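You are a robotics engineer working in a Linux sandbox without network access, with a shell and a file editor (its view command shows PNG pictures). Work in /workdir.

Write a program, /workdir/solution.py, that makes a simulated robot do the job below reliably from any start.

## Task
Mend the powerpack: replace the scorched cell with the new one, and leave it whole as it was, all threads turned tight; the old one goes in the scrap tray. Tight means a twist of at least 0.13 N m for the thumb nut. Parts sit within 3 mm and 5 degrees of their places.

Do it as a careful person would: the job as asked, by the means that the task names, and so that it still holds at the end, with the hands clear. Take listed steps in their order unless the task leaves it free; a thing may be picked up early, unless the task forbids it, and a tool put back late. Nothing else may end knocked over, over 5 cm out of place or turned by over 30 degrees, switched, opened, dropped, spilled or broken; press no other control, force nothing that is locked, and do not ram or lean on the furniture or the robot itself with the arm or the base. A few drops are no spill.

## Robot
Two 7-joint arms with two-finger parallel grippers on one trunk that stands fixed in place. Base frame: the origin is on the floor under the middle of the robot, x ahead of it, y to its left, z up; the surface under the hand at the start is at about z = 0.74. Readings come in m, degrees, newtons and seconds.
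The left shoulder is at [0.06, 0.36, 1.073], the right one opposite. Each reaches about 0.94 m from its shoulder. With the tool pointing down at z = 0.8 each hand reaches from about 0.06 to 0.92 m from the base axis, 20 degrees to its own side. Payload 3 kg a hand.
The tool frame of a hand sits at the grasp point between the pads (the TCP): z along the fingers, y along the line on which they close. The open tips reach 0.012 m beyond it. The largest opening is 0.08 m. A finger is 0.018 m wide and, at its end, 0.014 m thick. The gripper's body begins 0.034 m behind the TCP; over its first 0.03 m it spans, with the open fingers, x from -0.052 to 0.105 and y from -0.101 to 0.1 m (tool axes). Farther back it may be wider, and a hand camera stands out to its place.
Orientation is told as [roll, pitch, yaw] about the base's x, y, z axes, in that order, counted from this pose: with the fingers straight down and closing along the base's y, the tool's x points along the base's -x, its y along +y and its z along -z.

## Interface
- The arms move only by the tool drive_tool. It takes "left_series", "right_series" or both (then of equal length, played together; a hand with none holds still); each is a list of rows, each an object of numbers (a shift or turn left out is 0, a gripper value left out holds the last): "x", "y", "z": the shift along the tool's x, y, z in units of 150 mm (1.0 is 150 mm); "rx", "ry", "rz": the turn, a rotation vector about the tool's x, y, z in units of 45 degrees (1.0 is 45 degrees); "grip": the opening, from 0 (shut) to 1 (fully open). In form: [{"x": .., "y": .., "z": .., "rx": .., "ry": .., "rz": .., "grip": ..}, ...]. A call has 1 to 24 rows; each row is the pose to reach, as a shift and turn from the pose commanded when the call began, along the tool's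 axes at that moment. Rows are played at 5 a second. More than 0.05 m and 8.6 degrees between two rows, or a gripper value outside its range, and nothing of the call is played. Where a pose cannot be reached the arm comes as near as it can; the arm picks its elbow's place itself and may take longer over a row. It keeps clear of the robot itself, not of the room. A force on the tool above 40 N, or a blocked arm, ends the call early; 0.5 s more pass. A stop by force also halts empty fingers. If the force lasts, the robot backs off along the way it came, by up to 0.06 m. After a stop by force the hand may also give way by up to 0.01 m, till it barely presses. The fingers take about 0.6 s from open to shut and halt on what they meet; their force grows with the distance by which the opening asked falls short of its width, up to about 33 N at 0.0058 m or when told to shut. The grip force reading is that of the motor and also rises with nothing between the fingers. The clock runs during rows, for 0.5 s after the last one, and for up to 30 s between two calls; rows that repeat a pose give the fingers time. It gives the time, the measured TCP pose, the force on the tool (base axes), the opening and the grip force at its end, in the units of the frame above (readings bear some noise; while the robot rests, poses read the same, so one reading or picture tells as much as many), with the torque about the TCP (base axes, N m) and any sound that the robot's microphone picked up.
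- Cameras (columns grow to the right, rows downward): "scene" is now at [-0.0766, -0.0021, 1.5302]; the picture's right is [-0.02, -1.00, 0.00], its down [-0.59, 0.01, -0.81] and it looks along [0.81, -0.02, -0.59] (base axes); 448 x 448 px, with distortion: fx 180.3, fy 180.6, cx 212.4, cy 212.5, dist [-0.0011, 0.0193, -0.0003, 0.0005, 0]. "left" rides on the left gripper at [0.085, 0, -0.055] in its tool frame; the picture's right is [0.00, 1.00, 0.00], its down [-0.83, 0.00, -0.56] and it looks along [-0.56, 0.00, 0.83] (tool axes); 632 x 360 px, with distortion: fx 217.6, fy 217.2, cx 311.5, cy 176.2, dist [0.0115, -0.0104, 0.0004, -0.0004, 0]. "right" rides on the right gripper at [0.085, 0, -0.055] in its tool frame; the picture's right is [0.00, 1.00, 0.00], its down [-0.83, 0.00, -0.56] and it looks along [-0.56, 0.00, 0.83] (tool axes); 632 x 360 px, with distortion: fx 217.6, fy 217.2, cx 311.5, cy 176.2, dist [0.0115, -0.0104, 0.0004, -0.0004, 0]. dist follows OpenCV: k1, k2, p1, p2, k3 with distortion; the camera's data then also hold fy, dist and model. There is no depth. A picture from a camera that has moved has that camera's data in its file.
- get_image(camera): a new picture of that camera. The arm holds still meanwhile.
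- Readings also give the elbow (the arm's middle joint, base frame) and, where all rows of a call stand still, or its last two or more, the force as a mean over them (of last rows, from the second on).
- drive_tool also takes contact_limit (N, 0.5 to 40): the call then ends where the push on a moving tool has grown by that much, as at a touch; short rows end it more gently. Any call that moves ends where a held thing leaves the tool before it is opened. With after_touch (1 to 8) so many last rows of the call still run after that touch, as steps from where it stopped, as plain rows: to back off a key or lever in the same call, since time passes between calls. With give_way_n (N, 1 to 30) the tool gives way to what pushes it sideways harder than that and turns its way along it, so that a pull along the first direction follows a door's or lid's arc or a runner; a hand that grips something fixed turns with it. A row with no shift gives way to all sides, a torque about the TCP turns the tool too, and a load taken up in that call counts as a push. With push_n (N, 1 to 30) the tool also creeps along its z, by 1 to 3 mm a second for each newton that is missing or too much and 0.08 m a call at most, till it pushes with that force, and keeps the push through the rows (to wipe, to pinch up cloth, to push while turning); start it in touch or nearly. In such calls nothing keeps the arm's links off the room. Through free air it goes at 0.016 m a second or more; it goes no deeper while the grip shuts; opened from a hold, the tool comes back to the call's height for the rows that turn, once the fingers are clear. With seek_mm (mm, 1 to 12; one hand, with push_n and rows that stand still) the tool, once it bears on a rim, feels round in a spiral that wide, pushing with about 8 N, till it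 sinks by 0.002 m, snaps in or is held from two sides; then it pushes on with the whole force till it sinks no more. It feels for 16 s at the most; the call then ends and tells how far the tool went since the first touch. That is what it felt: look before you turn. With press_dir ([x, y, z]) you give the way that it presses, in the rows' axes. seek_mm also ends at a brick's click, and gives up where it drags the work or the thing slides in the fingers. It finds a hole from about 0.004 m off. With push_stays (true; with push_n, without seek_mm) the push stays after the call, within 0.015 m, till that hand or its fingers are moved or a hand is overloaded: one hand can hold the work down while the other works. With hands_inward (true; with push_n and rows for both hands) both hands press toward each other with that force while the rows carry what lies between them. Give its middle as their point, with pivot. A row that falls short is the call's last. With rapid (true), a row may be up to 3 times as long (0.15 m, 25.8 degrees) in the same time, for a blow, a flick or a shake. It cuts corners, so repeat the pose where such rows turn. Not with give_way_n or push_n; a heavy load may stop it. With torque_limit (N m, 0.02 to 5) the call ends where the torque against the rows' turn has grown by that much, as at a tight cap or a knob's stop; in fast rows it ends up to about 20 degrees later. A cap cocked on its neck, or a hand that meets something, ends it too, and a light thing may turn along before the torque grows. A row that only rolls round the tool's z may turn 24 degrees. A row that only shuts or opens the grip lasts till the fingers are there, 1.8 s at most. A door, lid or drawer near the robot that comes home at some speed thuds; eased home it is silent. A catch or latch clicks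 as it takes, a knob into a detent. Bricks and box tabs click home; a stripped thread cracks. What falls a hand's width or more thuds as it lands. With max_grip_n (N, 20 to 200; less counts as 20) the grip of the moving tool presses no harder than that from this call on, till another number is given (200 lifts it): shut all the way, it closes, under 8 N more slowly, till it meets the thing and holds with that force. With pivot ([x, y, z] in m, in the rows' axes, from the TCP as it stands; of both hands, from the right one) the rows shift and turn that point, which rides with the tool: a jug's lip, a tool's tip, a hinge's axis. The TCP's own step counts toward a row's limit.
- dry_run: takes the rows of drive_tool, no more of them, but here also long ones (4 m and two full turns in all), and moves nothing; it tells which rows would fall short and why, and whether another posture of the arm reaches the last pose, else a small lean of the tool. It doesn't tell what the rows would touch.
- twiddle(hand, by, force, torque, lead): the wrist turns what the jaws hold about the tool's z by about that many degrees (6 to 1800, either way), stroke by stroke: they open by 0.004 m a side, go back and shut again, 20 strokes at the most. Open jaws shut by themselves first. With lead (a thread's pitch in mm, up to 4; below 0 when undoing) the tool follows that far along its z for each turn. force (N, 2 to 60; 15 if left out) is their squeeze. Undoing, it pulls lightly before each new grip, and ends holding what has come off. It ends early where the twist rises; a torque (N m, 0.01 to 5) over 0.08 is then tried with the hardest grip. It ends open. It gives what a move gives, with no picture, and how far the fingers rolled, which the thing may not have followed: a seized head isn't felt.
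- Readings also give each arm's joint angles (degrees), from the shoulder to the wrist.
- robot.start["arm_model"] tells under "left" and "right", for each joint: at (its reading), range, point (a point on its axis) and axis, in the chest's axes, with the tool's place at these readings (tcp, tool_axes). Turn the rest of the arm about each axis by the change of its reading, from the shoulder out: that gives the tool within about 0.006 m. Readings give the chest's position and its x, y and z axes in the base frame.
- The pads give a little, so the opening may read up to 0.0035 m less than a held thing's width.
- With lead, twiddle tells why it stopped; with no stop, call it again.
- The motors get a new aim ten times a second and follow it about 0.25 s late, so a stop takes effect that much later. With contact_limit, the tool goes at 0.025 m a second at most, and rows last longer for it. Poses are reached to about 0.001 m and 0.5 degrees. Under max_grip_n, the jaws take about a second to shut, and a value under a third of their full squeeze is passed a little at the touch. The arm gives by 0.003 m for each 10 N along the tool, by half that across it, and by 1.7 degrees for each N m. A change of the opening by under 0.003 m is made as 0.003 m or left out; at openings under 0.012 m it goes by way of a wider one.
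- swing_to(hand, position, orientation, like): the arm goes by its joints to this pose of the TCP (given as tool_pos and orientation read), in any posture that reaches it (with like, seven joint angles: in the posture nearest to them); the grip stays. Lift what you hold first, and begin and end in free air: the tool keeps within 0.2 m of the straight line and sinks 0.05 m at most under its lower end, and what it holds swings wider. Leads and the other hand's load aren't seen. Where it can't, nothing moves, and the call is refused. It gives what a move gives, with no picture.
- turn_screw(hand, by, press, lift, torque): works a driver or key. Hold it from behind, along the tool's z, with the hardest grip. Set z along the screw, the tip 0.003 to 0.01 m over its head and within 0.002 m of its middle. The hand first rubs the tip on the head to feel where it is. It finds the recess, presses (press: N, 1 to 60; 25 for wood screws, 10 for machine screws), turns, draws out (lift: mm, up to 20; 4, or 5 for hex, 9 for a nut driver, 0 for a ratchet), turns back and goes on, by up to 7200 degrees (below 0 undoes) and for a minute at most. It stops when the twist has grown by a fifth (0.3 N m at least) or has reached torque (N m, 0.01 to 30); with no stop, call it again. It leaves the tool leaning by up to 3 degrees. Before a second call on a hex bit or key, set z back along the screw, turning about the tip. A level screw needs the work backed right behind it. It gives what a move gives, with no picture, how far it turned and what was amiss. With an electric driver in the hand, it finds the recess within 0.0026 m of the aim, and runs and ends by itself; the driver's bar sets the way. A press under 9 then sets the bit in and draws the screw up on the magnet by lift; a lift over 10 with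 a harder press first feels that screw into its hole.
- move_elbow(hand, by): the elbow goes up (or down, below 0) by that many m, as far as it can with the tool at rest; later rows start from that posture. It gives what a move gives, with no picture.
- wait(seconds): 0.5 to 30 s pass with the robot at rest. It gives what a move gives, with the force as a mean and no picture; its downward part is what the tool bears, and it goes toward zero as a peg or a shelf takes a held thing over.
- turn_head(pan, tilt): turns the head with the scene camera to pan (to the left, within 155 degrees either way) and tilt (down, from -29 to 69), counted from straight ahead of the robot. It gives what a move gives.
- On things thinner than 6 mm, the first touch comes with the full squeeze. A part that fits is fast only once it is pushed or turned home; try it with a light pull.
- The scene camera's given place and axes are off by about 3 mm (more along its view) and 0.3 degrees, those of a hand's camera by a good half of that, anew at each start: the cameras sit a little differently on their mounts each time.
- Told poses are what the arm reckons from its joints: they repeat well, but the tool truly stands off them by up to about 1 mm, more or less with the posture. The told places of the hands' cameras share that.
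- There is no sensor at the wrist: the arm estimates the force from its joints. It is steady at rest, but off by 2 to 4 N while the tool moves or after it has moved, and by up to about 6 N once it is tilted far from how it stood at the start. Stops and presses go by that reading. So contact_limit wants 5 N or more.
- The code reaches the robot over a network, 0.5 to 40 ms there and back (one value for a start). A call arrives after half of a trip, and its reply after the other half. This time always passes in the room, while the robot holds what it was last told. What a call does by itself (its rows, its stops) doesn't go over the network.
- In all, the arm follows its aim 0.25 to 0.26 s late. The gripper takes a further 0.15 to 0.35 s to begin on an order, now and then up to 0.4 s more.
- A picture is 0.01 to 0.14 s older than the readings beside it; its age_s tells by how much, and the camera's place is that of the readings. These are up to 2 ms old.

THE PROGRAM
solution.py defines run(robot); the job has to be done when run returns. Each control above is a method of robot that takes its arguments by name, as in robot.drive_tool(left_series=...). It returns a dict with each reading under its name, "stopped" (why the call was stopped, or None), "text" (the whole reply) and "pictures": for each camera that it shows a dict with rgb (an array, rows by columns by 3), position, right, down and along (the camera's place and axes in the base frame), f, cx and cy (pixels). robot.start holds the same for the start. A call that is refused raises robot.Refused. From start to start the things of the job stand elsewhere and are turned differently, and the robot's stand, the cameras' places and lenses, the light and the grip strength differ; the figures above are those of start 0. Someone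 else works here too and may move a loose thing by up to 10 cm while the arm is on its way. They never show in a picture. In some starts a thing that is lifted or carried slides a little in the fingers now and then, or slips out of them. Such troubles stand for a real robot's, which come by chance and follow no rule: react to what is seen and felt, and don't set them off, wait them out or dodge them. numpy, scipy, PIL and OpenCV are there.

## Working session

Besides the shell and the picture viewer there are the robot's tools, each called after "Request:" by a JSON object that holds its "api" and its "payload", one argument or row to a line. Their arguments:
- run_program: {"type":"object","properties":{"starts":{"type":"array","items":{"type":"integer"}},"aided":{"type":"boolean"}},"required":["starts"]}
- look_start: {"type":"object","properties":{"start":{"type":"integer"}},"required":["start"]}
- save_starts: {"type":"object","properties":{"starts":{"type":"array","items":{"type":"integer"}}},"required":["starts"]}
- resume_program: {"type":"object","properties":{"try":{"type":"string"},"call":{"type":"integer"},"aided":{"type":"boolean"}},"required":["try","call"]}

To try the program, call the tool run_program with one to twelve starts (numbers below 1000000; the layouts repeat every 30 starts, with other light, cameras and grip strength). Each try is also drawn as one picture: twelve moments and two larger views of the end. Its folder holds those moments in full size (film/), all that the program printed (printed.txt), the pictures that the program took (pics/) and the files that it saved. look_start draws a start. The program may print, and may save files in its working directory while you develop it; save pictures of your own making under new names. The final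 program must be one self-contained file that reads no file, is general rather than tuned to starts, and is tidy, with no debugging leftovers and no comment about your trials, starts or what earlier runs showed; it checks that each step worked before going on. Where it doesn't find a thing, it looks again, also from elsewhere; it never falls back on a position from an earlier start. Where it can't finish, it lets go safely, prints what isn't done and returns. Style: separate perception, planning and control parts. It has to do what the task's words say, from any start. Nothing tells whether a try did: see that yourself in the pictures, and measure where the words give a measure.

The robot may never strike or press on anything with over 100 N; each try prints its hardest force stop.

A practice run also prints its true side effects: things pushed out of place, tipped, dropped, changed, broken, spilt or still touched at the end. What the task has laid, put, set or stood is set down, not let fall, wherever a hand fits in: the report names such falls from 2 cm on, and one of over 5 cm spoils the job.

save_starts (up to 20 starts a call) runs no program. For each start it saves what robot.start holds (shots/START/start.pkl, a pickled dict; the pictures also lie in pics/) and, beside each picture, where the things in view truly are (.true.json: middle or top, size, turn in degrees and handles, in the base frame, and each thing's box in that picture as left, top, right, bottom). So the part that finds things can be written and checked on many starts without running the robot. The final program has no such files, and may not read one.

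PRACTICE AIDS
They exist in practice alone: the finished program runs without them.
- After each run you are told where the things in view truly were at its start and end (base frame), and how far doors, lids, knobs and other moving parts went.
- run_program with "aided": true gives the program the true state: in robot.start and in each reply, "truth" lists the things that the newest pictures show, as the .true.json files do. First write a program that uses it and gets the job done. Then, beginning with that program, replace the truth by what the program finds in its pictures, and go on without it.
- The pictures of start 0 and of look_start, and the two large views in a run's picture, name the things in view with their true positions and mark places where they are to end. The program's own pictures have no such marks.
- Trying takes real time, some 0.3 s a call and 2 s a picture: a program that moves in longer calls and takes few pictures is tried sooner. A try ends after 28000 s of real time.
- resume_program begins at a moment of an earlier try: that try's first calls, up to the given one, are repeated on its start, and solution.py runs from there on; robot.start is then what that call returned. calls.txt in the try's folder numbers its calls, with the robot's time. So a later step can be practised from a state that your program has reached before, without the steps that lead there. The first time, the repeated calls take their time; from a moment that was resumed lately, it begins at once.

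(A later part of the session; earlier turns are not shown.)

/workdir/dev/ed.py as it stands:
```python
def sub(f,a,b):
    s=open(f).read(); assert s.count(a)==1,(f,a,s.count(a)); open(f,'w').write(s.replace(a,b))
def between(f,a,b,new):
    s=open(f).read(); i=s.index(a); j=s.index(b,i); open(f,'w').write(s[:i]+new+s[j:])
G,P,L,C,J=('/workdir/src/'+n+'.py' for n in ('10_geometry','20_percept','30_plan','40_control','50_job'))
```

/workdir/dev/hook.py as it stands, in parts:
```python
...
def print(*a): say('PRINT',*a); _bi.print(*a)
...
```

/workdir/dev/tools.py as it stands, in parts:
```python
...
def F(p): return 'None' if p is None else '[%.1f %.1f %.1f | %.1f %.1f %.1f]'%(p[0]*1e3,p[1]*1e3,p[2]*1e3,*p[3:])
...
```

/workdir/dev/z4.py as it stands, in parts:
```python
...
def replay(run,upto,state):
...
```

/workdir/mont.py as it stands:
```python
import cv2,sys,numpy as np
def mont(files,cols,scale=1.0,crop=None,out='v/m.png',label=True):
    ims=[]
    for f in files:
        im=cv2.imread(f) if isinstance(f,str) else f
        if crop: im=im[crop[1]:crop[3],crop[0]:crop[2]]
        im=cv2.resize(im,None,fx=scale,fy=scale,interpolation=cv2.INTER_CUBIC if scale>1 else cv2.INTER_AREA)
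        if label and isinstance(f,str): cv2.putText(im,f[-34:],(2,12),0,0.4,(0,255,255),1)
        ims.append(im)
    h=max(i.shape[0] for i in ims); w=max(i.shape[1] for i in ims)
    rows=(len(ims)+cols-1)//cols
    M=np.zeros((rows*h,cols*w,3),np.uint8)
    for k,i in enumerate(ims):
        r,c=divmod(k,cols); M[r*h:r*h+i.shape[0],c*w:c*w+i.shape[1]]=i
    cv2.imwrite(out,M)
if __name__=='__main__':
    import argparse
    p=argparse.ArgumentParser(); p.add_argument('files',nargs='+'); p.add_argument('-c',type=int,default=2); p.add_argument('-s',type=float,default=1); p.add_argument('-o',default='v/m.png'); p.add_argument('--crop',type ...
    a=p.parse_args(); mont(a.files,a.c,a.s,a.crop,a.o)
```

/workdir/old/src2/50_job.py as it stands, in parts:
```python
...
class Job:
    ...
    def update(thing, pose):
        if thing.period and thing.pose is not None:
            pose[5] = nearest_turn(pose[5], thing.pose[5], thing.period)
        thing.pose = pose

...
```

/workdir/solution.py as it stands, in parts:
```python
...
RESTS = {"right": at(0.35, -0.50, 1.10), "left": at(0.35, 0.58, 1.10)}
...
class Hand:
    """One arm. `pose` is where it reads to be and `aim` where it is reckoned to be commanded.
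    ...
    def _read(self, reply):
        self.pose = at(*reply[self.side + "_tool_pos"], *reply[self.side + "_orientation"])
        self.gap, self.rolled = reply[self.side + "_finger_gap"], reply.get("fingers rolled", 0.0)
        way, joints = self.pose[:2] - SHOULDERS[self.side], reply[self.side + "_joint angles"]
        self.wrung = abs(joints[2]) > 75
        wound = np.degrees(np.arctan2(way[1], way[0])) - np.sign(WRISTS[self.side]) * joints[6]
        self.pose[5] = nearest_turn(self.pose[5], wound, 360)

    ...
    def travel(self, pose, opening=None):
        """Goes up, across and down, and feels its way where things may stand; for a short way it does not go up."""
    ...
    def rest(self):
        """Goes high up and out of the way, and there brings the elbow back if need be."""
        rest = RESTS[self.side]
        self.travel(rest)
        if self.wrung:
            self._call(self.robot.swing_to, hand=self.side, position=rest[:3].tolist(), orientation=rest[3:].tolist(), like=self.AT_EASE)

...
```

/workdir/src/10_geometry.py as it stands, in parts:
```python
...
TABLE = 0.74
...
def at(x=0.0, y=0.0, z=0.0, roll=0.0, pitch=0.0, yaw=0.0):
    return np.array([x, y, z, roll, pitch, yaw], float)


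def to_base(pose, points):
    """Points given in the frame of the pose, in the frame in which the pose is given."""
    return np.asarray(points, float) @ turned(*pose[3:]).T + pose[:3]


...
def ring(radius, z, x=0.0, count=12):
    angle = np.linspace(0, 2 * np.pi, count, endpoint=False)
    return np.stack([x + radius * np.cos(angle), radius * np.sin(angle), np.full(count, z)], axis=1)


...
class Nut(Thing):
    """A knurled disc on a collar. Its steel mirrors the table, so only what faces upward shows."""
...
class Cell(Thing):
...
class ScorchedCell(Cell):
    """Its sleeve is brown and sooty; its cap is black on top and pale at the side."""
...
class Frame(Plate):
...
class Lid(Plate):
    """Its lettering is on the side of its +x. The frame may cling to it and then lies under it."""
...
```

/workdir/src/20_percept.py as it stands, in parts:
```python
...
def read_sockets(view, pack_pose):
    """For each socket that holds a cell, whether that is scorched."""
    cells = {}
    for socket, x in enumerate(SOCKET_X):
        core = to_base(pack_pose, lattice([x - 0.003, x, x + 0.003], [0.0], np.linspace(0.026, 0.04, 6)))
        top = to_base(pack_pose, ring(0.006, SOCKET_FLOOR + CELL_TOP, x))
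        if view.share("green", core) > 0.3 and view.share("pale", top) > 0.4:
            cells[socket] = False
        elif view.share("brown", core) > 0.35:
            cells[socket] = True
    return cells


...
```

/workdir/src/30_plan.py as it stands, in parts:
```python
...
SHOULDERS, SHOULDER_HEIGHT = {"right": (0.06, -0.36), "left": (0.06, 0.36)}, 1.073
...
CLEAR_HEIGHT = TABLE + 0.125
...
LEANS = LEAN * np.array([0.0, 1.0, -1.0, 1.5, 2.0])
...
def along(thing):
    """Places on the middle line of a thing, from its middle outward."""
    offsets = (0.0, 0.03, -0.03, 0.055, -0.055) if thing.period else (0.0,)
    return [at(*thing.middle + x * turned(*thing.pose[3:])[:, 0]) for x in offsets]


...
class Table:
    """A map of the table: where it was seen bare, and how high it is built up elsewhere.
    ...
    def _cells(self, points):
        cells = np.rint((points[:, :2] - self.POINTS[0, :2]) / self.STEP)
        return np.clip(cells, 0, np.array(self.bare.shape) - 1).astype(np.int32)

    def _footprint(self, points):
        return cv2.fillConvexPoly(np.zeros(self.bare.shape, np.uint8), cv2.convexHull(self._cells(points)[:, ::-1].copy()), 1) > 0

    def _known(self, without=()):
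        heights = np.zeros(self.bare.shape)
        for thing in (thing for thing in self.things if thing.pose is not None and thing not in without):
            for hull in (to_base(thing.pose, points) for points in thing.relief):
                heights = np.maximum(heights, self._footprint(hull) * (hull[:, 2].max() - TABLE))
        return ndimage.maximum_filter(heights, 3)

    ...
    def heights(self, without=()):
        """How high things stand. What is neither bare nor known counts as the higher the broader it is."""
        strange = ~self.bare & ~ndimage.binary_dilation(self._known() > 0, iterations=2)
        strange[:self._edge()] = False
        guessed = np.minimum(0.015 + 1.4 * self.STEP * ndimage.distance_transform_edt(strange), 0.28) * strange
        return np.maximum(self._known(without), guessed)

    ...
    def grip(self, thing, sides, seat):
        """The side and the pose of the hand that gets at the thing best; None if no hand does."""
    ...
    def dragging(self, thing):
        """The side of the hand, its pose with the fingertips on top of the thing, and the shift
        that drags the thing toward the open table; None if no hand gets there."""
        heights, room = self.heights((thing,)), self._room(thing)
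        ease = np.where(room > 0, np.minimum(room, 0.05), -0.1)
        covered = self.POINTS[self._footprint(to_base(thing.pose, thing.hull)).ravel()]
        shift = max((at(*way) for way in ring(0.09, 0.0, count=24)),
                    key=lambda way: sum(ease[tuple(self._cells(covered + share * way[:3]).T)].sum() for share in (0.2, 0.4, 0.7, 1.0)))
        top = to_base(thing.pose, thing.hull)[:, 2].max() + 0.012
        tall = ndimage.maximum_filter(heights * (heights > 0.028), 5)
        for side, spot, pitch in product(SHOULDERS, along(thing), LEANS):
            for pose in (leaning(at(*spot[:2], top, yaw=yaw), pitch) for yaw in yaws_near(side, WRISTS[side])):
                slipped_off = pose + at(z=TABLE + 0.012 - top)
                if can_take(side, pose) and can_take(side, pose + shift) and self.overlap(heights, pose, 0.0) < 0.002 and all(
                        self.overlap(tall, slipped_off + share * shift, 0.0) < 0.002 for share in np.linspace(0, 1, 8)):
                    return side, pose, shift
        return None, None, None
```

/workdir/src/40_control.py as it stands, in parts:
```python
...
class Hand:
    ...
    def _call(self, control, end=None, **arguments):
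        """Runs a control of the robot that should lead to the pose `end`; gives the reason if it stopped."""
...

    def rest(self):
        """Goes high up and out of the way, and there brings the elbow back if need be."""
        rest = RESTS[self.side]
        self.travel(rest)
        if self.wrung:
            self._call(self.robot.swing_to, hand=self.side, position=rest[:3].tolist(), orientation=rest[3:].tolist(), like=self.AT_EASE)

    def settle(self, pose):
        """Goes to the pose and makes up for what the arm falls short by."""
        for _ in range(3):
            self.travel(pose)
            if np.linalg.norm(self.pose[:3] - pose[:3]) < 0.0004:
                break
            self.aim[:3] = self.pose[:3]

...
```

```bash
cd /workdir; for s in 74; do echo == $s; grep -v "pack \[" runs/054_start$s/trace.txt | grep -v twiddle | cut -c1-200 | sed -n '61,140p'; done; ls runs/054_start74 runs/054_start74/film
```

```text
== 74
 705.0 #204 search new cell
 709.7   #207 sight new cell False [769.7 -77.8 748.8 | 0.0 -90.0 83.3] true [0.765, -0.112, 0.749] yaw 175.0 tilt 90
 713.4   #209 sight new cell True [768.1 -79.4 748.8 | 0.0 -90.0 84.9] true [0.765, -0.112, 0.749] yaw 175.0 tilt 90
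 720.0   #213 sight new cell True [769.7 -77.8 748.8 | 0.0 -90.0 83.5] true [0.765, -0.112, 0.749] yaw 175.0 tilt 90
 720.0 #213 clear_away new cell
 720.0 #213 pick_up new cell [0.0 0.0 0.0 | 0.0 0.0 0.0]
 720.0 #213 drag_out new cell
 731.3   #218 touch 14.6 over 758.0 [764.9 -110.6 772.6 | 0.0 -20.1 15.1]
 737.3 PRINT While trying to put the new cell on a free place: the new cell lay where the fingers could not grip it.
 742.4 #225 search new cell
 747.2   #228 sight new cell True [754.3 -87.5 748.8 | 0.0 -90.0 85.2] true [0.752, -0.121, 0.749] yaw -5.0 tilt 90
 753.6   #232 sight new cell True [754.7 -86.5 748.8 | 0.0 -90.0 85.1] true [0.752, -0.121, 0.749] yaw -5.0 tilt 90
 753.6 #232 insert_new
 753.6 #232 pick_up new cell None
 762.8   #236 sight new cell True [753.7 -87.9 748.8 | 0.0 -90.0 85.1] true [0.752, -0.121, 0.749] yaw -5.0 tilt 90
 779.2   #243 take r 0.0653 [0.0 45.5 -4.2 | -90.0 -89.9 180.0] hand 0 -5
 782.2 #246 set_down [344.0 -4.0 748.8 | 0.0 -90.0 90.0]
 795.9   #251 touch 8.3 over 745.0 [343.9 -50.3 753.3 | -0.2 0.0 0.0]
 803.9   #257 sight new cell True [345.1 -17.3 748.8 | 0.0 -90.0 90.6] true [0.345, -0.05, 0.749] yaw 0.0 tilt 90
 809.1   #261 sight new cell True [345.6 -17.0 748.8 | 0.0 -90.0 90.1] true [0.345, -0.05, 0.749] yaw 0.0 tilt 90
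 816.1   #264 rest [-23.9, -42.8, -1.6, 152.8, -1.1, 70.0, -24.8] [350.8 -499.7 1100.1 | 0.0 0.0 0.1]
 816.1 #264 pick_up new cell None
 824.8   #268 sight new cell True [344.0 -16.0 748.8 | 0.0 -90.0 90.6] true [0.345, -0.05, 0.749] yaw 0.0 tilt 90
 836.3   #274 take r 0.0172 [46.5 0.0 -23.9 | 0.0 -70.2 0.0] hand -20 90
 839.3 #277 set_down [376.0 -40.0 739.0 | 0.0 -0.2 120.0]
 853.4   #283 touch 8.1 over 782.9 [372.7 -34.0 791.0 | -0.1 70.1 119.7]
 863.1   #290 sight new cell True [376.3 -39.2 740.0 | 0.0 0.0 0.0] true [0.376, -0.04, 0.773] yaw -28.0 tilt 0
 864.4 #291 pick_up new cell None
 867.4   #294 sight new cell True [375.9 -39.3 740.0 | 0.0 0.0 0.0] true [0.376, -0.04, 0.773] yaw -28.0 tilt 0
 874.7   #300 take r 0.0172 [0.1 0.0 -63.6 | 0.0 -0.0 0.0] hand 0 90
 876.0 #301 seat [-11.3 0.0 8.0 | 0.0 0.0 0.0] 0.036 0.008
 882.1   #307 hold same [0.1 0.0 -63.6 | 0.0 -0.0 0.0] centre [562.5 -56.4 898.1] true [0.563, -0.057, 0.898] yaw -27.0 tilt 1
 893.8   #312 touch 6.8 over 804.6 [562.9 -56.4 811.4 | 0.1 0.0 90.5]
 900.3 #317 replace_frame
 900.3 #317 pick_up frame [0.0 0.0 66.0 | 0.0 0.0 0.0]
 906.9   #321 sight frame True [421.2 272.7 740.0 | 0.0 0.0 0.4] true [0.421, 0.273, 0.744] yaw -180.0 tilt 0
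 917.7   #328 take r 0.0337 [0.3 0.0 -13.5 | 0.0 0.1 -0.0] hand -0 0
 919.0 #329 seat [0.0 0.0 66.0 | 0.0 0.0 0.0] 0.099 0.003
 927.5   #335 hold same [0.3 0.0 -13.5 | 0.0 0.1 -0.0] centre [562.8 -45.2 870.1] true [0.563, -0.046, 0.87] yaw -90.0 tilt 0
 934.7   #338 touch 6.8 over 812.5 [563.1 -45.4 819.3 | 0.1 0.0 90.3]
 940.9 #343 replace_lid
 940.9 #343 pick_up lid [0.0 0.0 75.0 | 0.0 -0.0 0.0]
 947.3   #347 sight lid True [416.9 176.8 740.0 | 0.0 0.0 0.5] true [0.416, 0.177, 0.747] yaw -180.0 tilt 0
 957.8   #354 take r 0.0436 [-0.5 -0.0 -13.0 | -0.0 0.1 0.0] hand -0 0
 959.0 #355 seat [0.0 0.0 75.0 | 0.0 -0.0 0.0] 0.099 0.003
 966.6 DROP lid #359 [562.7 -45.1 904.5 | 0.0 -0.1 90.4] ['move', 'travel', 'seat', 'g', 'seat_lid']
 969.5 PRINT While trying to put the lid back: the lid has left the fingers.
 973.7 LANDED #364 [('frame', [0.563, -0.046, 0.81], 0, -89.0), ('t lid', [0.519, -0.046, 0.764], 132, -88.0)]
 973.7 #364 search lid
 978.4   #367 sight lid True [513.1 -45.9 755.2 | 49.2 0.9 92.2] true [0.519, -0.046, 0.764] yaw -88.0 tilt 132
 983.2   #371 sight lid True [513.9 -37.3 750.8 | 47.3 2.5 92.2] true [0.519, -0.046, 0.764] yaw -88.0 tilt 132
 983.2 #371 clear_away lid
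 983.2 #371 pick_up lid [0.0 0.0 0.0 | 0.0 0.0 0.0]
 983.2 #371 drag_out lid
 983.2 PRINT While trying to put the lid on a free place: the lid lay where the fingers could not grip it.
 989.8 #375 search lid
 994.3   #378 sight lid True [525.2 -45.4 765.4 | -50.8 -178.9 92.3] true [0.519, -0.046, 0.764] yaw -88.0 tilt 132
1000.1   #381 sight lid True [521.7 -44.9 735.7 | -37.6 1.5 92.3] true [0.519, -0.046, 0.764] yaw -88.0 tilt 132
1000.1 #381 clear_away lid
1000.1 #381 pick_up lid [0.0 0.0 0.0 | 0.0 0.0 0.0]
1000.1 #381 drag_out lid
1000.1 PRINT While trying to put the lid on a free place: the lid lay where the fingers could not grip it.
1006.8 #385 search lid
1011.7   #388 sight lid True [521.6 -44.6 733.0 | -40.9 0.5 92.4] true [0.519, -0.046, 0.764] yaw -88.0 tilt 132
1017.4   #391 sight lid True [525.2 -45.0 765.8 | -50.0 -179.2 92.4] true [0.519, -0.046, 0.764] yaw -88.0 tilt 132
1017.4 #391 clear_away lid
1017.4 #391 pick_up lid [0.0 0.0 0.0 | 0.0 0.0 0.0]
1017.4 #391 drag_out lid
1017.4 PRINT While trying to put the lid on a free place: the lid lay where the fingers could not grip it.
1023.1 #394 search lid
1028.0   #397 sight lid True [521.4 -45.2 732.8 | -39.2 -0.3 92.4] true [0.519, -0.046, 0.764] yaw -88.0 tilt 132
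1033.3   #400 sight lid True [525.4 -45.3 765.9 | -50.0 -179.2 92.4] true [0.519, -0.046, 0.764] yaw -88.0 tilt 132
1033.3 #400 clear_away lid
1033.3 #400 pick_up lid [0.0 0.0 0.0 | 0.0 0.0 0.0]
1033.3 #400 drag_out lid
1033.3 PRINT While trying to put the lid on a free place: the lid lay where the fingers could not grip it.
1038.5 #403 search lid
1043.2   #406 sight lid True [521.3 -44.6 732.9 | -39.6 -0.0 92.4] true [0.519, -0.046, 0.764] yaw -88.0 tilt 132
1048.8   #409 sight lid True [521.5 -44.3 720.5 | -25.5 1.9 92.4] true [0.519, -0.046, 0.764] yaw -88.0 tilt 132
1048.8 #409 clear_away lid
runs/054_start74:
calls.txt
film
film.png
log.json
pics
printed.txt
solution.py
trace.txt

runs/054_start74/film:
00_0s.png
01_45s.png
02_64s.png
03_138s.png
04_272s.png
05_434s.png
06_536s.png
07_630s.png
08_737s.png
09_820s.png
10_961s.png
11_1119s.png
```

View /workdir/runs/054_start74/film/11_1119s.png

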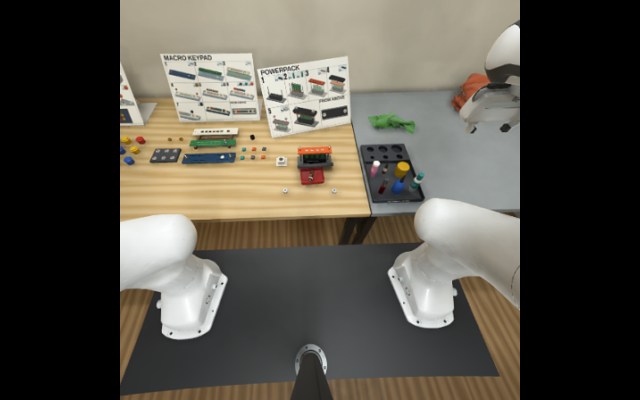

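```bash
cd /workdir; cat dev/show.py; cat dev/z4.py; cat dev/tools.py; python3 dev/show.py 054_start74:367,371 054_start82:155,159
```

```text
from tools import *
ims=[]
for a in sys.argv[1:]:
    run,ns=a.split(':'); f={l['n']:l['file'] for l in entries(run)}
    for n in map(int,ns.split(',')):
        k=min(f,key=lambda x:abs(x-n)); im=cv2.imread(f[k]); cv2.putText(im,'%s %d'%(run,k),(2,12),0,0.45,(0,255,255),1); ims.append(im)
mont(ims,2,1.25 if len(ims)<=4 else 1.1,out='/workdir/v/a.png')
from tools import *
def replay(run,upto,state):
    pack,tray=Pack('p'),Tray('t'); T=Table([pack,tray]); E=entries(run); out={}
    for l in E:
        if l['n']>max(upto): break
        v=view(l)
        t=true(l,'powerpack base')
        if t and pack.pose is None: pack.pose=at(*t['centre'][:2],TABLE,yaw=t['yaw']+180)
        t=true(l,'scrap tray')
        if t: tray.pose=at(*t['centre'][:2],TABLE,yaw=t['yaw'])
        if l['held']:
            th={'lid':Lid,'frame':Frame,'thumb nut':Nut,'new cell':Cell,'scorched cell':ScorchedCell}[l['held']]('x'); v=v.without(to_base(np.array(l['pose']),to_base(np.array(l['hold']),th.hull)))
        T.note(v)
        if l['n'] in upto: out[l['n']]=v
    vars(pack).update(state)
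    return T,out
if __name__=='__main__':
    T,V=replay('053_start76',[53,57,59,62],dict(nuts={1:0.0})); N=Nut('n'); N.strayed=N.lost=True
    for n in (53,57,59,62): print(76,n,[(round(float(s),2),F(p),bool(T.admits(N,p))) for s,p in detect(V[n],N,T.places(N),T.others(N))][:4])
    N.pose=at(.4696,-.0879,TABLE)
    for yaw in (90,0): print(F(T.vantage(N,'right',at(.4696,-.0879,.7465+.08,yaw=yaw))))
    T.things.append(N); print(T.grip(N,SHOULDERS,at()))
    T,V=replay('053_start79',[111,117,625,636,760,767],dict(nuts={})); N=Nut('n'); N.strayed=N.lost=True
    for n in (111,117,625,636,760,767): print(79,n,[(round(float(s),2),F(p),bool(T.admits(N,p))) for s,p in detect(V[n],N,T.places(N),T.others(N))][:5])
    for p in (at(.518,.131,TABLE),at(.5187,.1315,.753,0,-180,0),at(.52,.132,TABLE)):
        N.pose=p; print(T.grip(N,SHOULDERS,at()),T.dragging(N))
    T,V=replay('053_start63',[148,150,153,169,173,177],dict(nuts={},lid=False,frame=False,cells={0:False,2:False,3:False})); N=ScorchedCell('n'); N.strayed=N.lost=True
    for n in (148,150,153,169,173,177): print(63,n,[(round(float(s),2),F(p)) for s,p in detect(V[n],N,T.places(N),T.others(N))][:3])
    N.pose=at(.5484,-.0378,.7488,0,-90,339.2); print(T.grip(N,SHOULDERS,at()),T.dragging(N))
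    T,V=replay('053_start64',[113],dict(nuts={},lid=False)); N=Lid('n'); N.strayed=True; N.pose=at(.5624,.0941,TABLE,yaw=78.9); T.things.append(N)
    print(T.grip(N,SHOULDERS,at()),T.dragging(N))
import json,glob,os,sys
import numpy as np, cv2
np.set_printoptions(suppress=True,linewidth=200,precision=2)
src=''.join(open(f).read() for f in sorted(glob.glob('/workdir/src/*.py')))
exec(compile(src,'src','exec'),globals())
def F(p): return 'None' if p is None else '[%.1f %.1f %.1f | %.1f %.1f %.1f]'%(p[0]*1e3,p[1]*1e3,p[2]*1e3,*p[3:])
def entries(run):
    """log entries with their picture files"""
    run=run if '/' in run else '/workdir/runs/'+run
    log=json.load(open(run+'/log.json'))
    fs={s:[f for f in sorted(glob.glob(run+'/pics/*_%s.png'%s),key=lambda f:int(os.path.basename(f).split('_')[0])) if not os.path.basename(f).startswith('000_')] for s in ('left','right')}
    for s in fs:
        L=[l for l in log if l['side']==s]
        if len(L)==len(fs[s]):
            for l,f in zip(L,fs[s]): l['file']=f
        else:
            P=[(f,np.array(json.load(open(f[:-4]+'.json'))['position'])) for f in fs[s]]; k=0
            for l in L:
                eye=to_base(np.array(l['pose']),View.EYE)
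                while k<len(P) and np.linalg.norm(P[k][1]-eye)>0.006: k+=1
                if k<len(P): l['file']=P[k][0]; k+=1
    last={s:[l for l in log if l['side']==s][-1]['mount'] for s in fs if any(l['side']==s for l in log)}
    for l in log: l['final']=last[l['side']]; l['by']=[x for x in l['by'] if x!='_look2']
    return [l for l in log if 'file' in l]
def view(l,final=True):
    f=l['file']; d=json.load(open(f[:-4]+'.json')); d['rgb']=cv2.imread(f)[:,:,::-1].copy()
    v=View(d,np.array(l['pose']),np.array(l['final' if final else 'mount']),l['gap']); v.rgb=d['rgb']; v.log=l; return v
def true(l,name,near=None):
    c=[x for x in l['truth'] or [] if x['name']==name and 'centre' in x]
    if near is not None: c.sort(key=lambda x:np.hypot(x['centre'][0]-near[0],x['centre'][1]-near[1]))
    return c[0] if c else None
def draw(e,s=3,pad=25,crop=True):
    im=cv2.resize(e.view.rgb[:,:,::-1],None,fx=s,fy=s,interpolation=cv2.INTER_CUBIC)
    q=lambda p:tuple(np.int32(np.round(((p+0.5)*s-0.5)*16)).tolist())
    for p,n,o,st in zip(e.pixels,e.normal,e.offset,e.strength):
        cv2.circle(im,q(p),16,(0,255,0) if st>0.3 and abs(o)<1.2 else (0,0,255),-1,cv2.LINE_AA,4)
        if st>0.3: cv2.line(im,q(p),q(p+n*o*4),(0,255,255),1,cv2.LINE_AA,4)
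    if crop and len(e.pixels):
        l,t=np.maximum(0,(e.pixels.min(0)-pad)*s).astype(int); r,b=((e.pixels.max(0)+pad)*s).astype(int); im=im[t:b,l:r]
    return im
sys.path.insert(0,'/workdir')
from mont import mont
```

View /workdir/v/a.png

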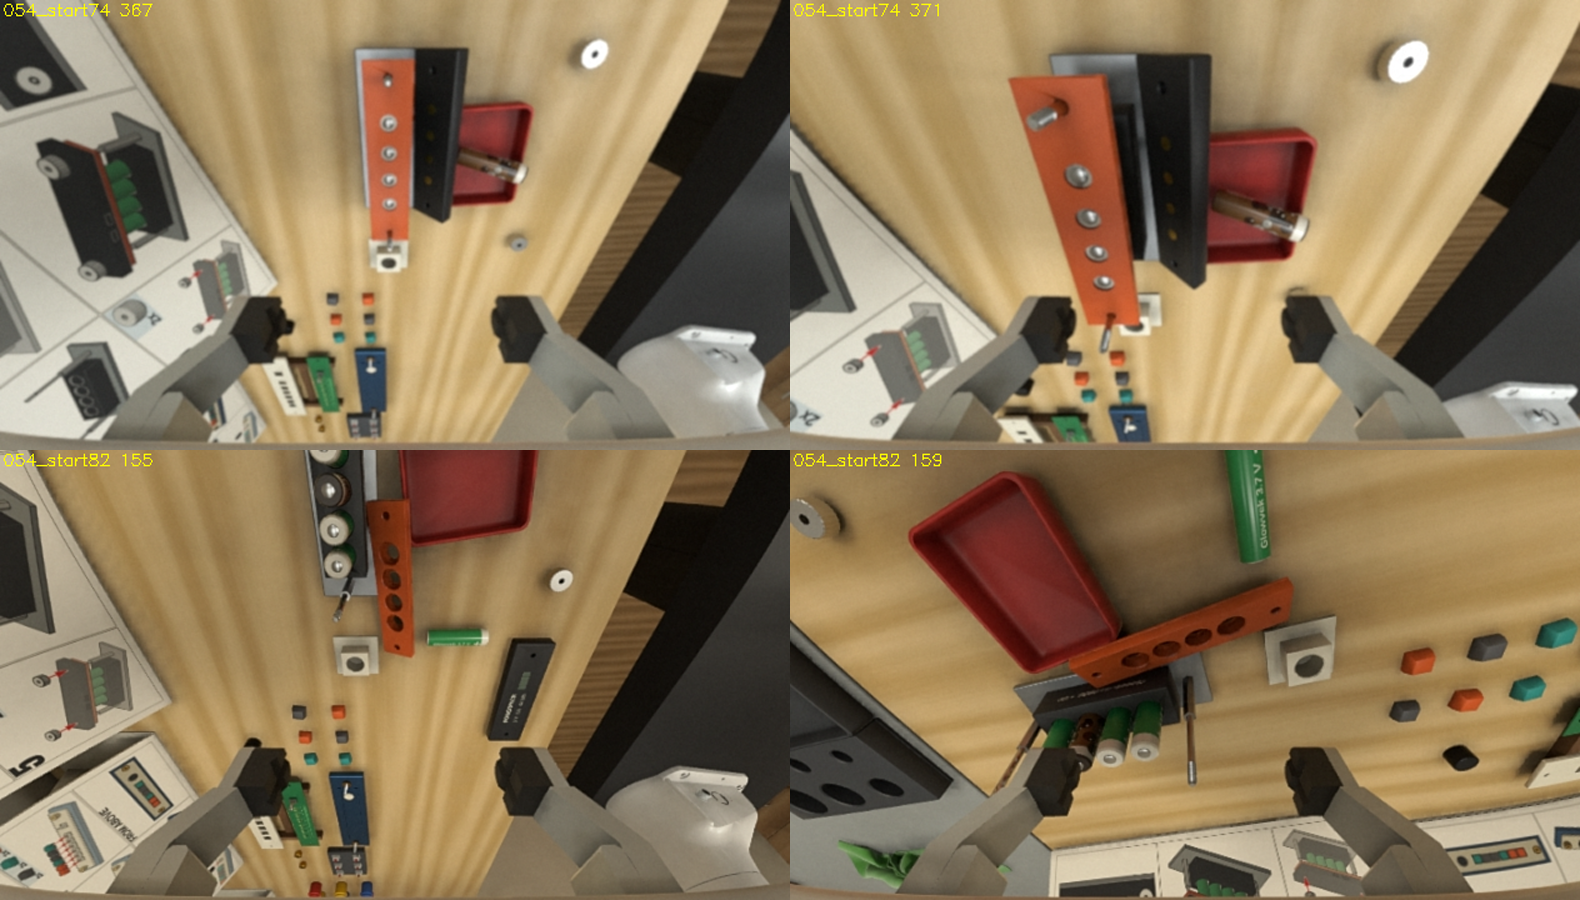

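```bash
cd /workdir/dev; cat > z5.py <<'EOF'
from z4 import *
import pickle,time
cases={}
T,V=replay('054_start74',[378],dict(nuts={},lid=False))
old=ScorchedCell('old'); old.pose=at(.4803,-.0292,.744); T.things.append(old)
n1,n2=Nut('a'),Nut('b'); n1.pose=at(.4,.0836,TABLE); T.things+= [n1]
N=Lid('n'); N.strayed=True; N.pose=at(.5252,-.0454,.7654,-50.8,-178.9,92.3); T.things.append(N)
cases['74']=(T,N)
T,V=replay('054_start82',[168],dict(nuts={},lid=False,frame=False))
l=Lid('l'); l.pose=at(.364,.112,TABLE,yaw=90); T.things.append(l)
c=Cell('c'); c.pose=at(.4636,.0283,TABLE); 
N=Frame('n'); N.strayed=True; N.pose=at(.5217,-.0259,.7599,-28.5,-176.5,95); T.things.append(N)
cases['82']=(T,N)
def dump(T): return dict(bare=T.bare,charted=T.charted,things=[(type(t).__name__,dict(vars(t))) for t in T.things])
pickle.dump({k:dump(v[0]) for k,v in cases.items()},open('gap.pkl','wb'))
ims=[]
for k,(T,N) in cases.items():
    t=time.time(); print(k,T.grip(N,SHOULDERS,at()),T.dragging(N),N.floor,time.time()-t)
    h=T.heights((N,)); im=cv2.applyColorMap(np.uint8(np.clip(h/0.1,0,1)*255),cv2.COLORMAP_JET); im[T._footprint(to_base(N.pose,N.hull))]//=2
    ims.append(cv2.resize(im[40:150,80:210][::-1,::-1],None,fx=6,fy=6,interpolation=cv2.INTER_NEAREST))
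cv2.imwrite('/workdir/v/a.png',np.hstack(ims))
EOF
python3 z5.py; grep "new cell" ../runs/054_start82/trace.txt | head; python3 - <<'EOF'
import json
for l in json.load(open('/workdir/runs/054_start82/log.json'))[:2]+json.load(open('/workdir/runs/054_start82/log.json'))[-3:-2]:
    print([(x['name'],x.get('centre'),x.get('size')) for x in l['truth'] if 'cell' in x['name'] or 'stand' in x['name']])
EOF
```

```text
74 (None, None) (None, None, None) 0.7373753905983529 0.8965897560119629
82 ('right', array([ 0.52,  0.01,  0.76,  0.  , 20.  , 95.  ])) ('right', array([  0.52,  -0.03,   0.79,   0.  ,  30.  , 150.  ]), array([-0.04,  0.08,  0.  ,  0.  ,  0.  ,  0.  ])) 0.7394522861688084 0.09282588958740234
 768.6 PRINT Not done: put the frame on a free place; put the scorched cell in the tray; put the new cell in; put the frame back; put the lid back; screw the first thumb nut on; screw the second thumb nut on; turn the first thumb nut down; turn the second thumb nut down; tighten the first thumb nut; tighten the second thumb nut; see that the scorched cell is still in the tray.
[('cell frame', [0.563, -0.095, 0.81], [0.146, 0.034, 0.009]), ('battery cell', [0.563, -0.061, 0.781], [0.018, 0.018, 0.066]), ('battery cell', [0.563, -0.084, 0.781], [0.018, 0.018, 0.066]), ('new cell', [0.491, 0.012, 0.773], [0.018, 0.018, 0.066]), ('battery cell', [0.563, -0.129, 0.781], [0.018, 0.018, 0.066]), ('scorched cell', [0.563, -0.106, 0.781], [0.018, 0.018, 0.066]), ('cell stand', [0.563, 0.055, 0.751], [0.05, 0.05, 0.022])]
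[('cell frame', [0.563, -0.095, 0.81], [0.146, 0.034, 0.009]), ('battery cell', [0.563, -0.061, 0.781], [0.018, 0.018, 0.066]), ('battery cell', [0.563, -0.084, 0.781], [0.018, 0.018, 0.066]), ('new cell', [0.491, 0.012, 0.773], [0.018, 0.018, 0.066]), ('battery cell', [0.563, -0.129, 0.781], [0.018, 0.018, 0.066]), ('scorched cell', [0.563, -0.106, 0.781], [0.018, 0.018, 0.066]), ('cell stand', [0.563, 0.055, 0.751], [0.05, 0.05, 0.022])]
[('cell frame', [0.52, -0.027, 0.759], [0.146, 0.034, 0.009]), ('battery cell', [0.562, -0.061, 0.781], [0.018, 0.018, 0.066]), ('battery cell', [0.562, -0.084, 0.781], [0.018, 0.018, 0.066]), ('new cell', [0.451, 0.028, 0.749], [0.018, 0.018, 0.066]), ('battery cell', [0.563, -0.129, 0.781], [0.018, 0.018, 0.066]), ('scorched cell', [0.562, -0.106, 0.781], [0.018, 0.018, 0.066]), ('cell stand', [0.563, 0.055, 0.751], [0.05, 0.05, 0.022])]
```

View /workdir/v/a.png

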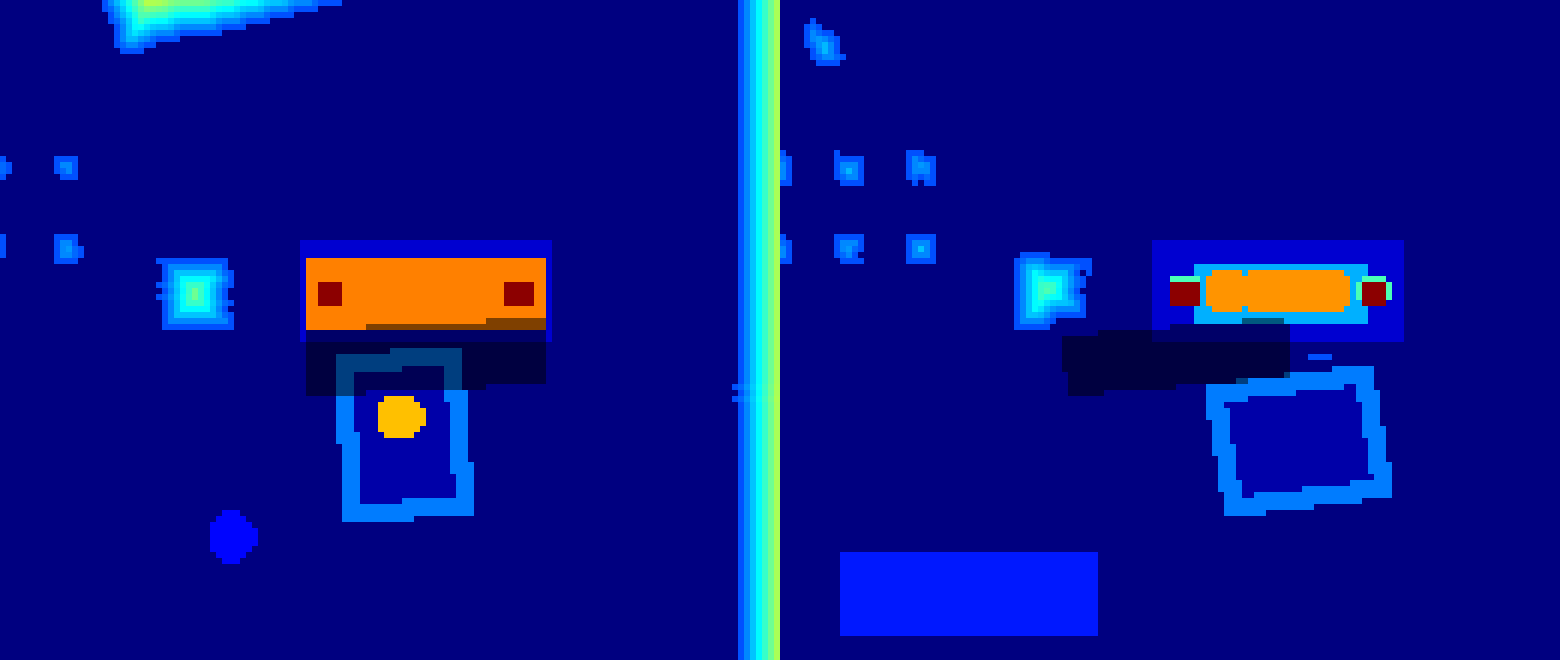

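```bash
cd /workdir; cat src/0*.py src/1*.py src/2*.py src/3*.py src/4*.py > solution.py; cat >> solution.py <<'EOF'
def run(robot):
    R,Lh=Hand(robot,'right'),Hand(robot,'left')
    def tell(tag,side='right'):
        r=robot.wait(seconds=0.5); print(tag,r['t'],r[side+'_joint angles'],r[side+'_elbow'],r[side+'_tool_pos'],r[side+'_orientation'])
    def elbow(h,by):
        try:
            r=robot.move_elbow(hand=h.side,by=by); print('  ',r['stopped'],r['text'][:160].replace('\n',' | ')); h._read(r); h.aim=h.pose.copy()
        except robot.Refused as e: print('refused',e)
        tell('elbow %s'%by,h.side)
    Lh.rest(); tell('left rest','left'); elbow(Lh,0.3)
    R.travel(at(.42,.27,1.0)); tell('across'); elbow(R,0.3)
    R.travel(at(.5,0,1.0,yaw=90)); tell('mid'); elbow(R,-0.15)
    R.travel(RESTS['right']); tell('rest'); elbow(R,0.3); elbow(R,-0.2)
    try: R.travel(at(.42,.27,1.0))
    except Mishap as m: print(m)
    tell('across'); elbow(R,0.5)
    R.travel(RESTS['right']); tell('rest'); elbow(R,0.3)
EOF
```

```text
(no output)
```

Request:
{"api": "run_program", "payload": {
  "starts": [0],
  "aided": true
}}

```text
start 0: the program ran to its end; ended at 54 s after 31 calls; force stops 0; side effects: none; picture: runs/055_start0/film.png
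truly, at the start (base frame, m): cell frame middle [0.613, -0.095, 0.81], turned -90.0 degrees; contact lid middle [0.613, -0.095, 0.822], turned -90.0 degrees; new cell middle [0.534, -0.098, 0.773], turned 146.0 degrees; thumb nut middle [0.613, -0.032, 0.836], turned -90.0 degrees; thumb nut middle [0.613, -0.158, 0.836], turned -90.0 degrees; scrap tray top [0.528, 0.032, 0.744], turned 3.0 degrees; grey keycap middle [0.696, 0.142, 0.745], turned -97.0 degrees; orange keycap middle [0.644, 0.142, 0.745], turned -90.0 degrees; orange keycap middle [0.696, 0.19, 0.745], turned -97.0 degrees; grey keycap middle [0.644, 0.19, 0.745], turned -90.0 degrees; cell stand middle [0.613, 0.055, 0.751], turned -90.0 degrees; teal keycap middle [0.696, 0.238, 0.745], turned -83.0 degrees; black knob middle [0.775, 0.205, 0.748], turned -90.0 degrees; teal keycap middle [0.644, 0.238, 0.745], turned -83.0 degrees; swab tube middle [0.52, -0.344, 0.785], turned -90.0 degrees; lens fluid bottle middle [0.53, -0.397, 0.774], turned -90.0 degrees
truly, at the end (base frame, m): cell frame middle [0.613, -0.095, 0.81], turned -90.0 degrees; contact lid middle [0.613, -0.095, 0.822], turned -90.0 degrees; battery cell middle [0.613, -0.061, 0.781], turned -90.0 degrees; battery cell middle [0.613, -0.084, 0.781], turned -90.0 degrees; new cell middle [0.534, -0.098, 0.773], turned 146.0 degrees; battery cell middle [0.613, -0.129, 0.781], turned -90.0 degrees; thumb nut middle [0.613, -0.032, 0.836], turned -90.0 degrees; thumb nut middle [0.613, -0.158, 0.836], turned -90.0 degrees; scorched cell middle [0.613, -0.106, 0.781], turned -90.0 degrees; scrap tray top [0.528, 0.032, 0.744], turned 3.0 degrees; screen spray middle [0.44, -0.494, 0.795], turned -90.0 degrees; air blower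 middle [0.435, -0.427, 0.798], turned -90.0 degrees; red lens brush middle [0.43, -0.362, 0.788], turned -90.0 degrees; putty pot middle [0.525, -0.467, 0.769], turned -90.0 degrees; swab tube middle [0.52, -0.344, 0.785], turned -90.0 degrees; lens fluid bottle middle [0.53, -0.397, 0.774], turned -90.0 degrees
] | left_ft_torque: [0.09, -0.1, -0.06] | left_finger_g
elbow 0.3 8.1 [-15.6, -36.3, -19.0, 146.9, -11.9, 68.2, -26.6] [-0.0671, 0.3531, 1.3739] [0.3503, 0.5802, 1.0998] [0.0, 0.0, 0.0]
across 14.2 [44.4, 37.7, 21.9, 76.8, -14.2, 68.1, 67.5] [0.2199, -0.16, 1.276] [0.4202, 0.2699, 1.0006] [0.0, 0.0, 0.0]
   None t: 15.0 | left_tool_pos: [0.3503, 0.5802, 1.0998] | left_orientation: [0.0, 0.0, 0.0] | left_force: [1.0, 0.6, -0.3] | left_ft_torque: [0.01, 0.08, -0.05] | left_finger_g
elbow 0.3 16.0 [44.4, 37.7, 21.9, 76.8, -14.2, 68.1, 67.5] [0.2199, -0.16, 1.276] [0.4202, 0.2699, 1.0006] [0.0, 0.0, 0.0]
mid 20.2 [8.2, 9.3, 32.0, 119.5, -6.2, 52.7, -46.2] [0.172, -0.2999, 1.3741] [0.4998, 0.0, 1.0001] [-0.1, 0.0, 89.9]
   None t: 22.6 | left_tool_pos: [0.3506, 0.58, 1.0999] | left_orientation: [0.0, 0.0, 0.0] | left_force: [1.4, 1.1, 0.0] | left_ft_torque: [-0.01, 0.1, -0.04] | left_finger_gap:
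elbow -0.15 23.6 [-34.7, 62.4, 93.7, 114.5, -63.4, 82.0, -11.1] [0.335, -0.45, 1.224] [0.4997, -0.0003, 1.0003] [-0.1, 0.0, 89.9]
rest 30.3 [-127.5, 82.7, 129.7, 146.6, -51.8, 104.2, 26.5] [-0.0761, -0.642, 1.1648] [0.3527, -0.4989, 1.101] [0.0, 0.1, 0.2]
   None t: 31.8 | left_tool_pos: [0.3503, 0.5801, 1.1] | left_orientation: [0.0, -0.1, 0.0] | left_force: [0.1, 1.9, -0.7] | left_ft_torque: [-0.02, 0.03, -0.06] | left_finger_ga
elbow 0.3 32.8 [-159.8, 54.2, 143.2, 150.7, -29.6, 79.0, 2.5] [-0.127, -0.4811, 1.3118] [0.3523, -0.4992, 1.1008] [0.0, 0.1, 0.2]
   None t: 34.5 | left_tool_pos: [0.3502, 0.58, 1.0999] | left_orientation: [0.0, 0.0, 0.0] | left_force: [-0.4, 1.7, 0.3] | left_ft_torque: [-0.08, -0.08, -0.09] | left_finger_g
elbow -0.2 35.5 [-120.6, 90.7, 129.9, 145.6, -55.7, 112.0, 31.4] [-0.0472, -0.6648, 1.122] [0.3523, -0.4992, 1.1008] [0.0, 0.1, 0.2]
across 43.5 [24.8, 48.6, 53.8, 75.4, -38.8, 74.9, 78.7] [0.2761, -0.187, 1.246] [0.419, 0.2697, 0.9995] [-0.1, 0.1, 0.1]
refused 0.5 is not a number from -0.4 to 0.4
elbow 0.5 44.5 [24.8, 48.6, 53.8, 75.4, -38.8, 74.9, 78.7] [0.2759, -0.187, 1.2448] [0.419, 0.2697, 0.9995] [-0.1, 0.1, 0.1]
rest 52.0 [-27.4, -43.4, 1.4, 153.3, 0.9, 70.0, -26.8] [-0.0791, -0.286, 1.3591] [0.3482, -0.5, 1.0995] [-0.2, -0.1, 0.0]
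   None t: 52.9 | left_tool_pos: [0.3503, 0.5798, 1.1] | left_orientation: [0.0, 0.0, 0.0] | left_force: [-0.3, 0.7, -1.0] | left_ft_torque: [0.0, -0.04, -0.09] | left_finger_gap
elbow 0.3 53.9 [-27.4, -43.4, 1.4, 153.3, 0.9, 70.0, -26.8] [-0.0791, -0.286, 1.3591] [0.3482, -0.5, 1.0995] [-0.2, -0.1, 0.0]
```

```bash
cd /workdir/dev; cat > e1.py <<'EOF'
from ed import *
between(C,'    def rest(self):','    def settle(','''    def rest(self):
        """Goes high up and out of the way, and there brings the elbow back up; by the joints if the arm is wrung."""
        rest = RESTS[self.side]
        try:
            self.travel(rest)
            self._call(self.robot.move_elbow, hand=self.side, by=0.4)
        except Mishap:
            if not self.wrung or self.pose[2] < CLEAR_HEIGHT + 0.08:
                raise
        if self.wrung:
            self._call(self.robot.swing_to, hand=self.side, position=rest[:3].tolist(), orientation=rest[3:].tolist(), like=self.AT_EASE)

''')
sub(L,'''        for thing in (thing for thing in self.things if thing.pose is not None and thing not in without):
            for hull in''','''        for thing in (thing for thing in self.things if thing.pose is not None and thing not in without and not (thing.lost and thing.strayed)):
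            for hull in''')
between(L,'        shift = max((at(*way) for way in ring(0.09','        top = to_base','''        shifts = sorted((at(*way) for way in ring(0.09, 0.0, count=24)),
                        key=lambda way: -sum(ease[tuple(self._cells(covered + share * way[:3]).T)].sum() for share in (0.2, 0.4, 0.7, 1.0)))
''')
sub(L,'for side, spot, pitch in product(SHOULDERS, along(thing), LEANS):','for shift, side, spot, pitch in product(shifts[:5], SHOULDERS, along(thing), LEANS):')
EOF
python3 e1.py; cat > z6.py <<'EOF'
from tools import *
import pickle,time
def load(d):
    things=[]
    for n,v in d['things']:
        t=globals()[n]('x'); vars(t).update(v); things.append(t)
    T=Table(things); T.bare,T.charted=d['bare'],d['charted']; return T
D=pickle.load(open('gap.pkl','rb'))
if __name__=='__main__':
  T=load(D['74']); N=T.things[-1]
  t=time.time(); print(T.grip(N,SHOULDERS,at()),T.dragging(N),time.time()-t)
  T.things[2].lost=T.things[2].strayed=True
  t=time.time(); print(T.grip(N,SHOULDERS,at()),T.dragging(N),time.time()-t)
  for p in (at(.5139,-.0373,.7508,47.3,2.5,92.2),at(.5217,-.0449,.7357,-37.6,1.5,92.3)):
    N.pose=p; print(F(N.pose),N.floor,T.grip(N,SHOULDERS,at()),T.dragging(N))
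  T=load(D['82']); N=T.things[-1]
  c=Cell('c'); c.pose=at(.491,.012,TABLE); T.things.append(c)
  t=time.time(); print(T.grip(N,SHOULDERS,at()),T.dragging(N),time.time()-t)
  print(T.grip(c,SHOULDERS,at()))
EOF
python3 z6.py
```

```text
(None, None) (None, None, None) 3.48382830619812
(None, None) ('right', array([  0.52,  -0.02,   0.8 ,   0.  ,  30.  , 180.  ]), array([-0.02, -0.09,  0.  ,  0.  ,  0.  ,  0.  ])) 0.19087004661560059
[513.9 -37.3 750.8 | 47.3 2.5 92.2] 0.7305608980406881 (None, None) ('right', array([  0.52,  -0.01,   0.8 ,   0.  ,  30.  , 180.  ]), array([-0.02, -0.09,  0.  ,  0.  ,  0.  ,  0.  ]))
[521.7 -44.9 735.7 | -37.6 1.5 92.3] 0.7194436595316265 (None, None) ('right', array([  0.51,  -0.04,   0.78,   0.  ,  30.  , 180.  ]), array([-0.02, -0.09,  0.  ,  0.  ,  0.  ,  0.  ]))
(None, None) (None, None, None) 2.7824671268463135
('right', array([  0.49,   0.01,   0.8 ,   0.  ,   0.  , 105.  ]))
```

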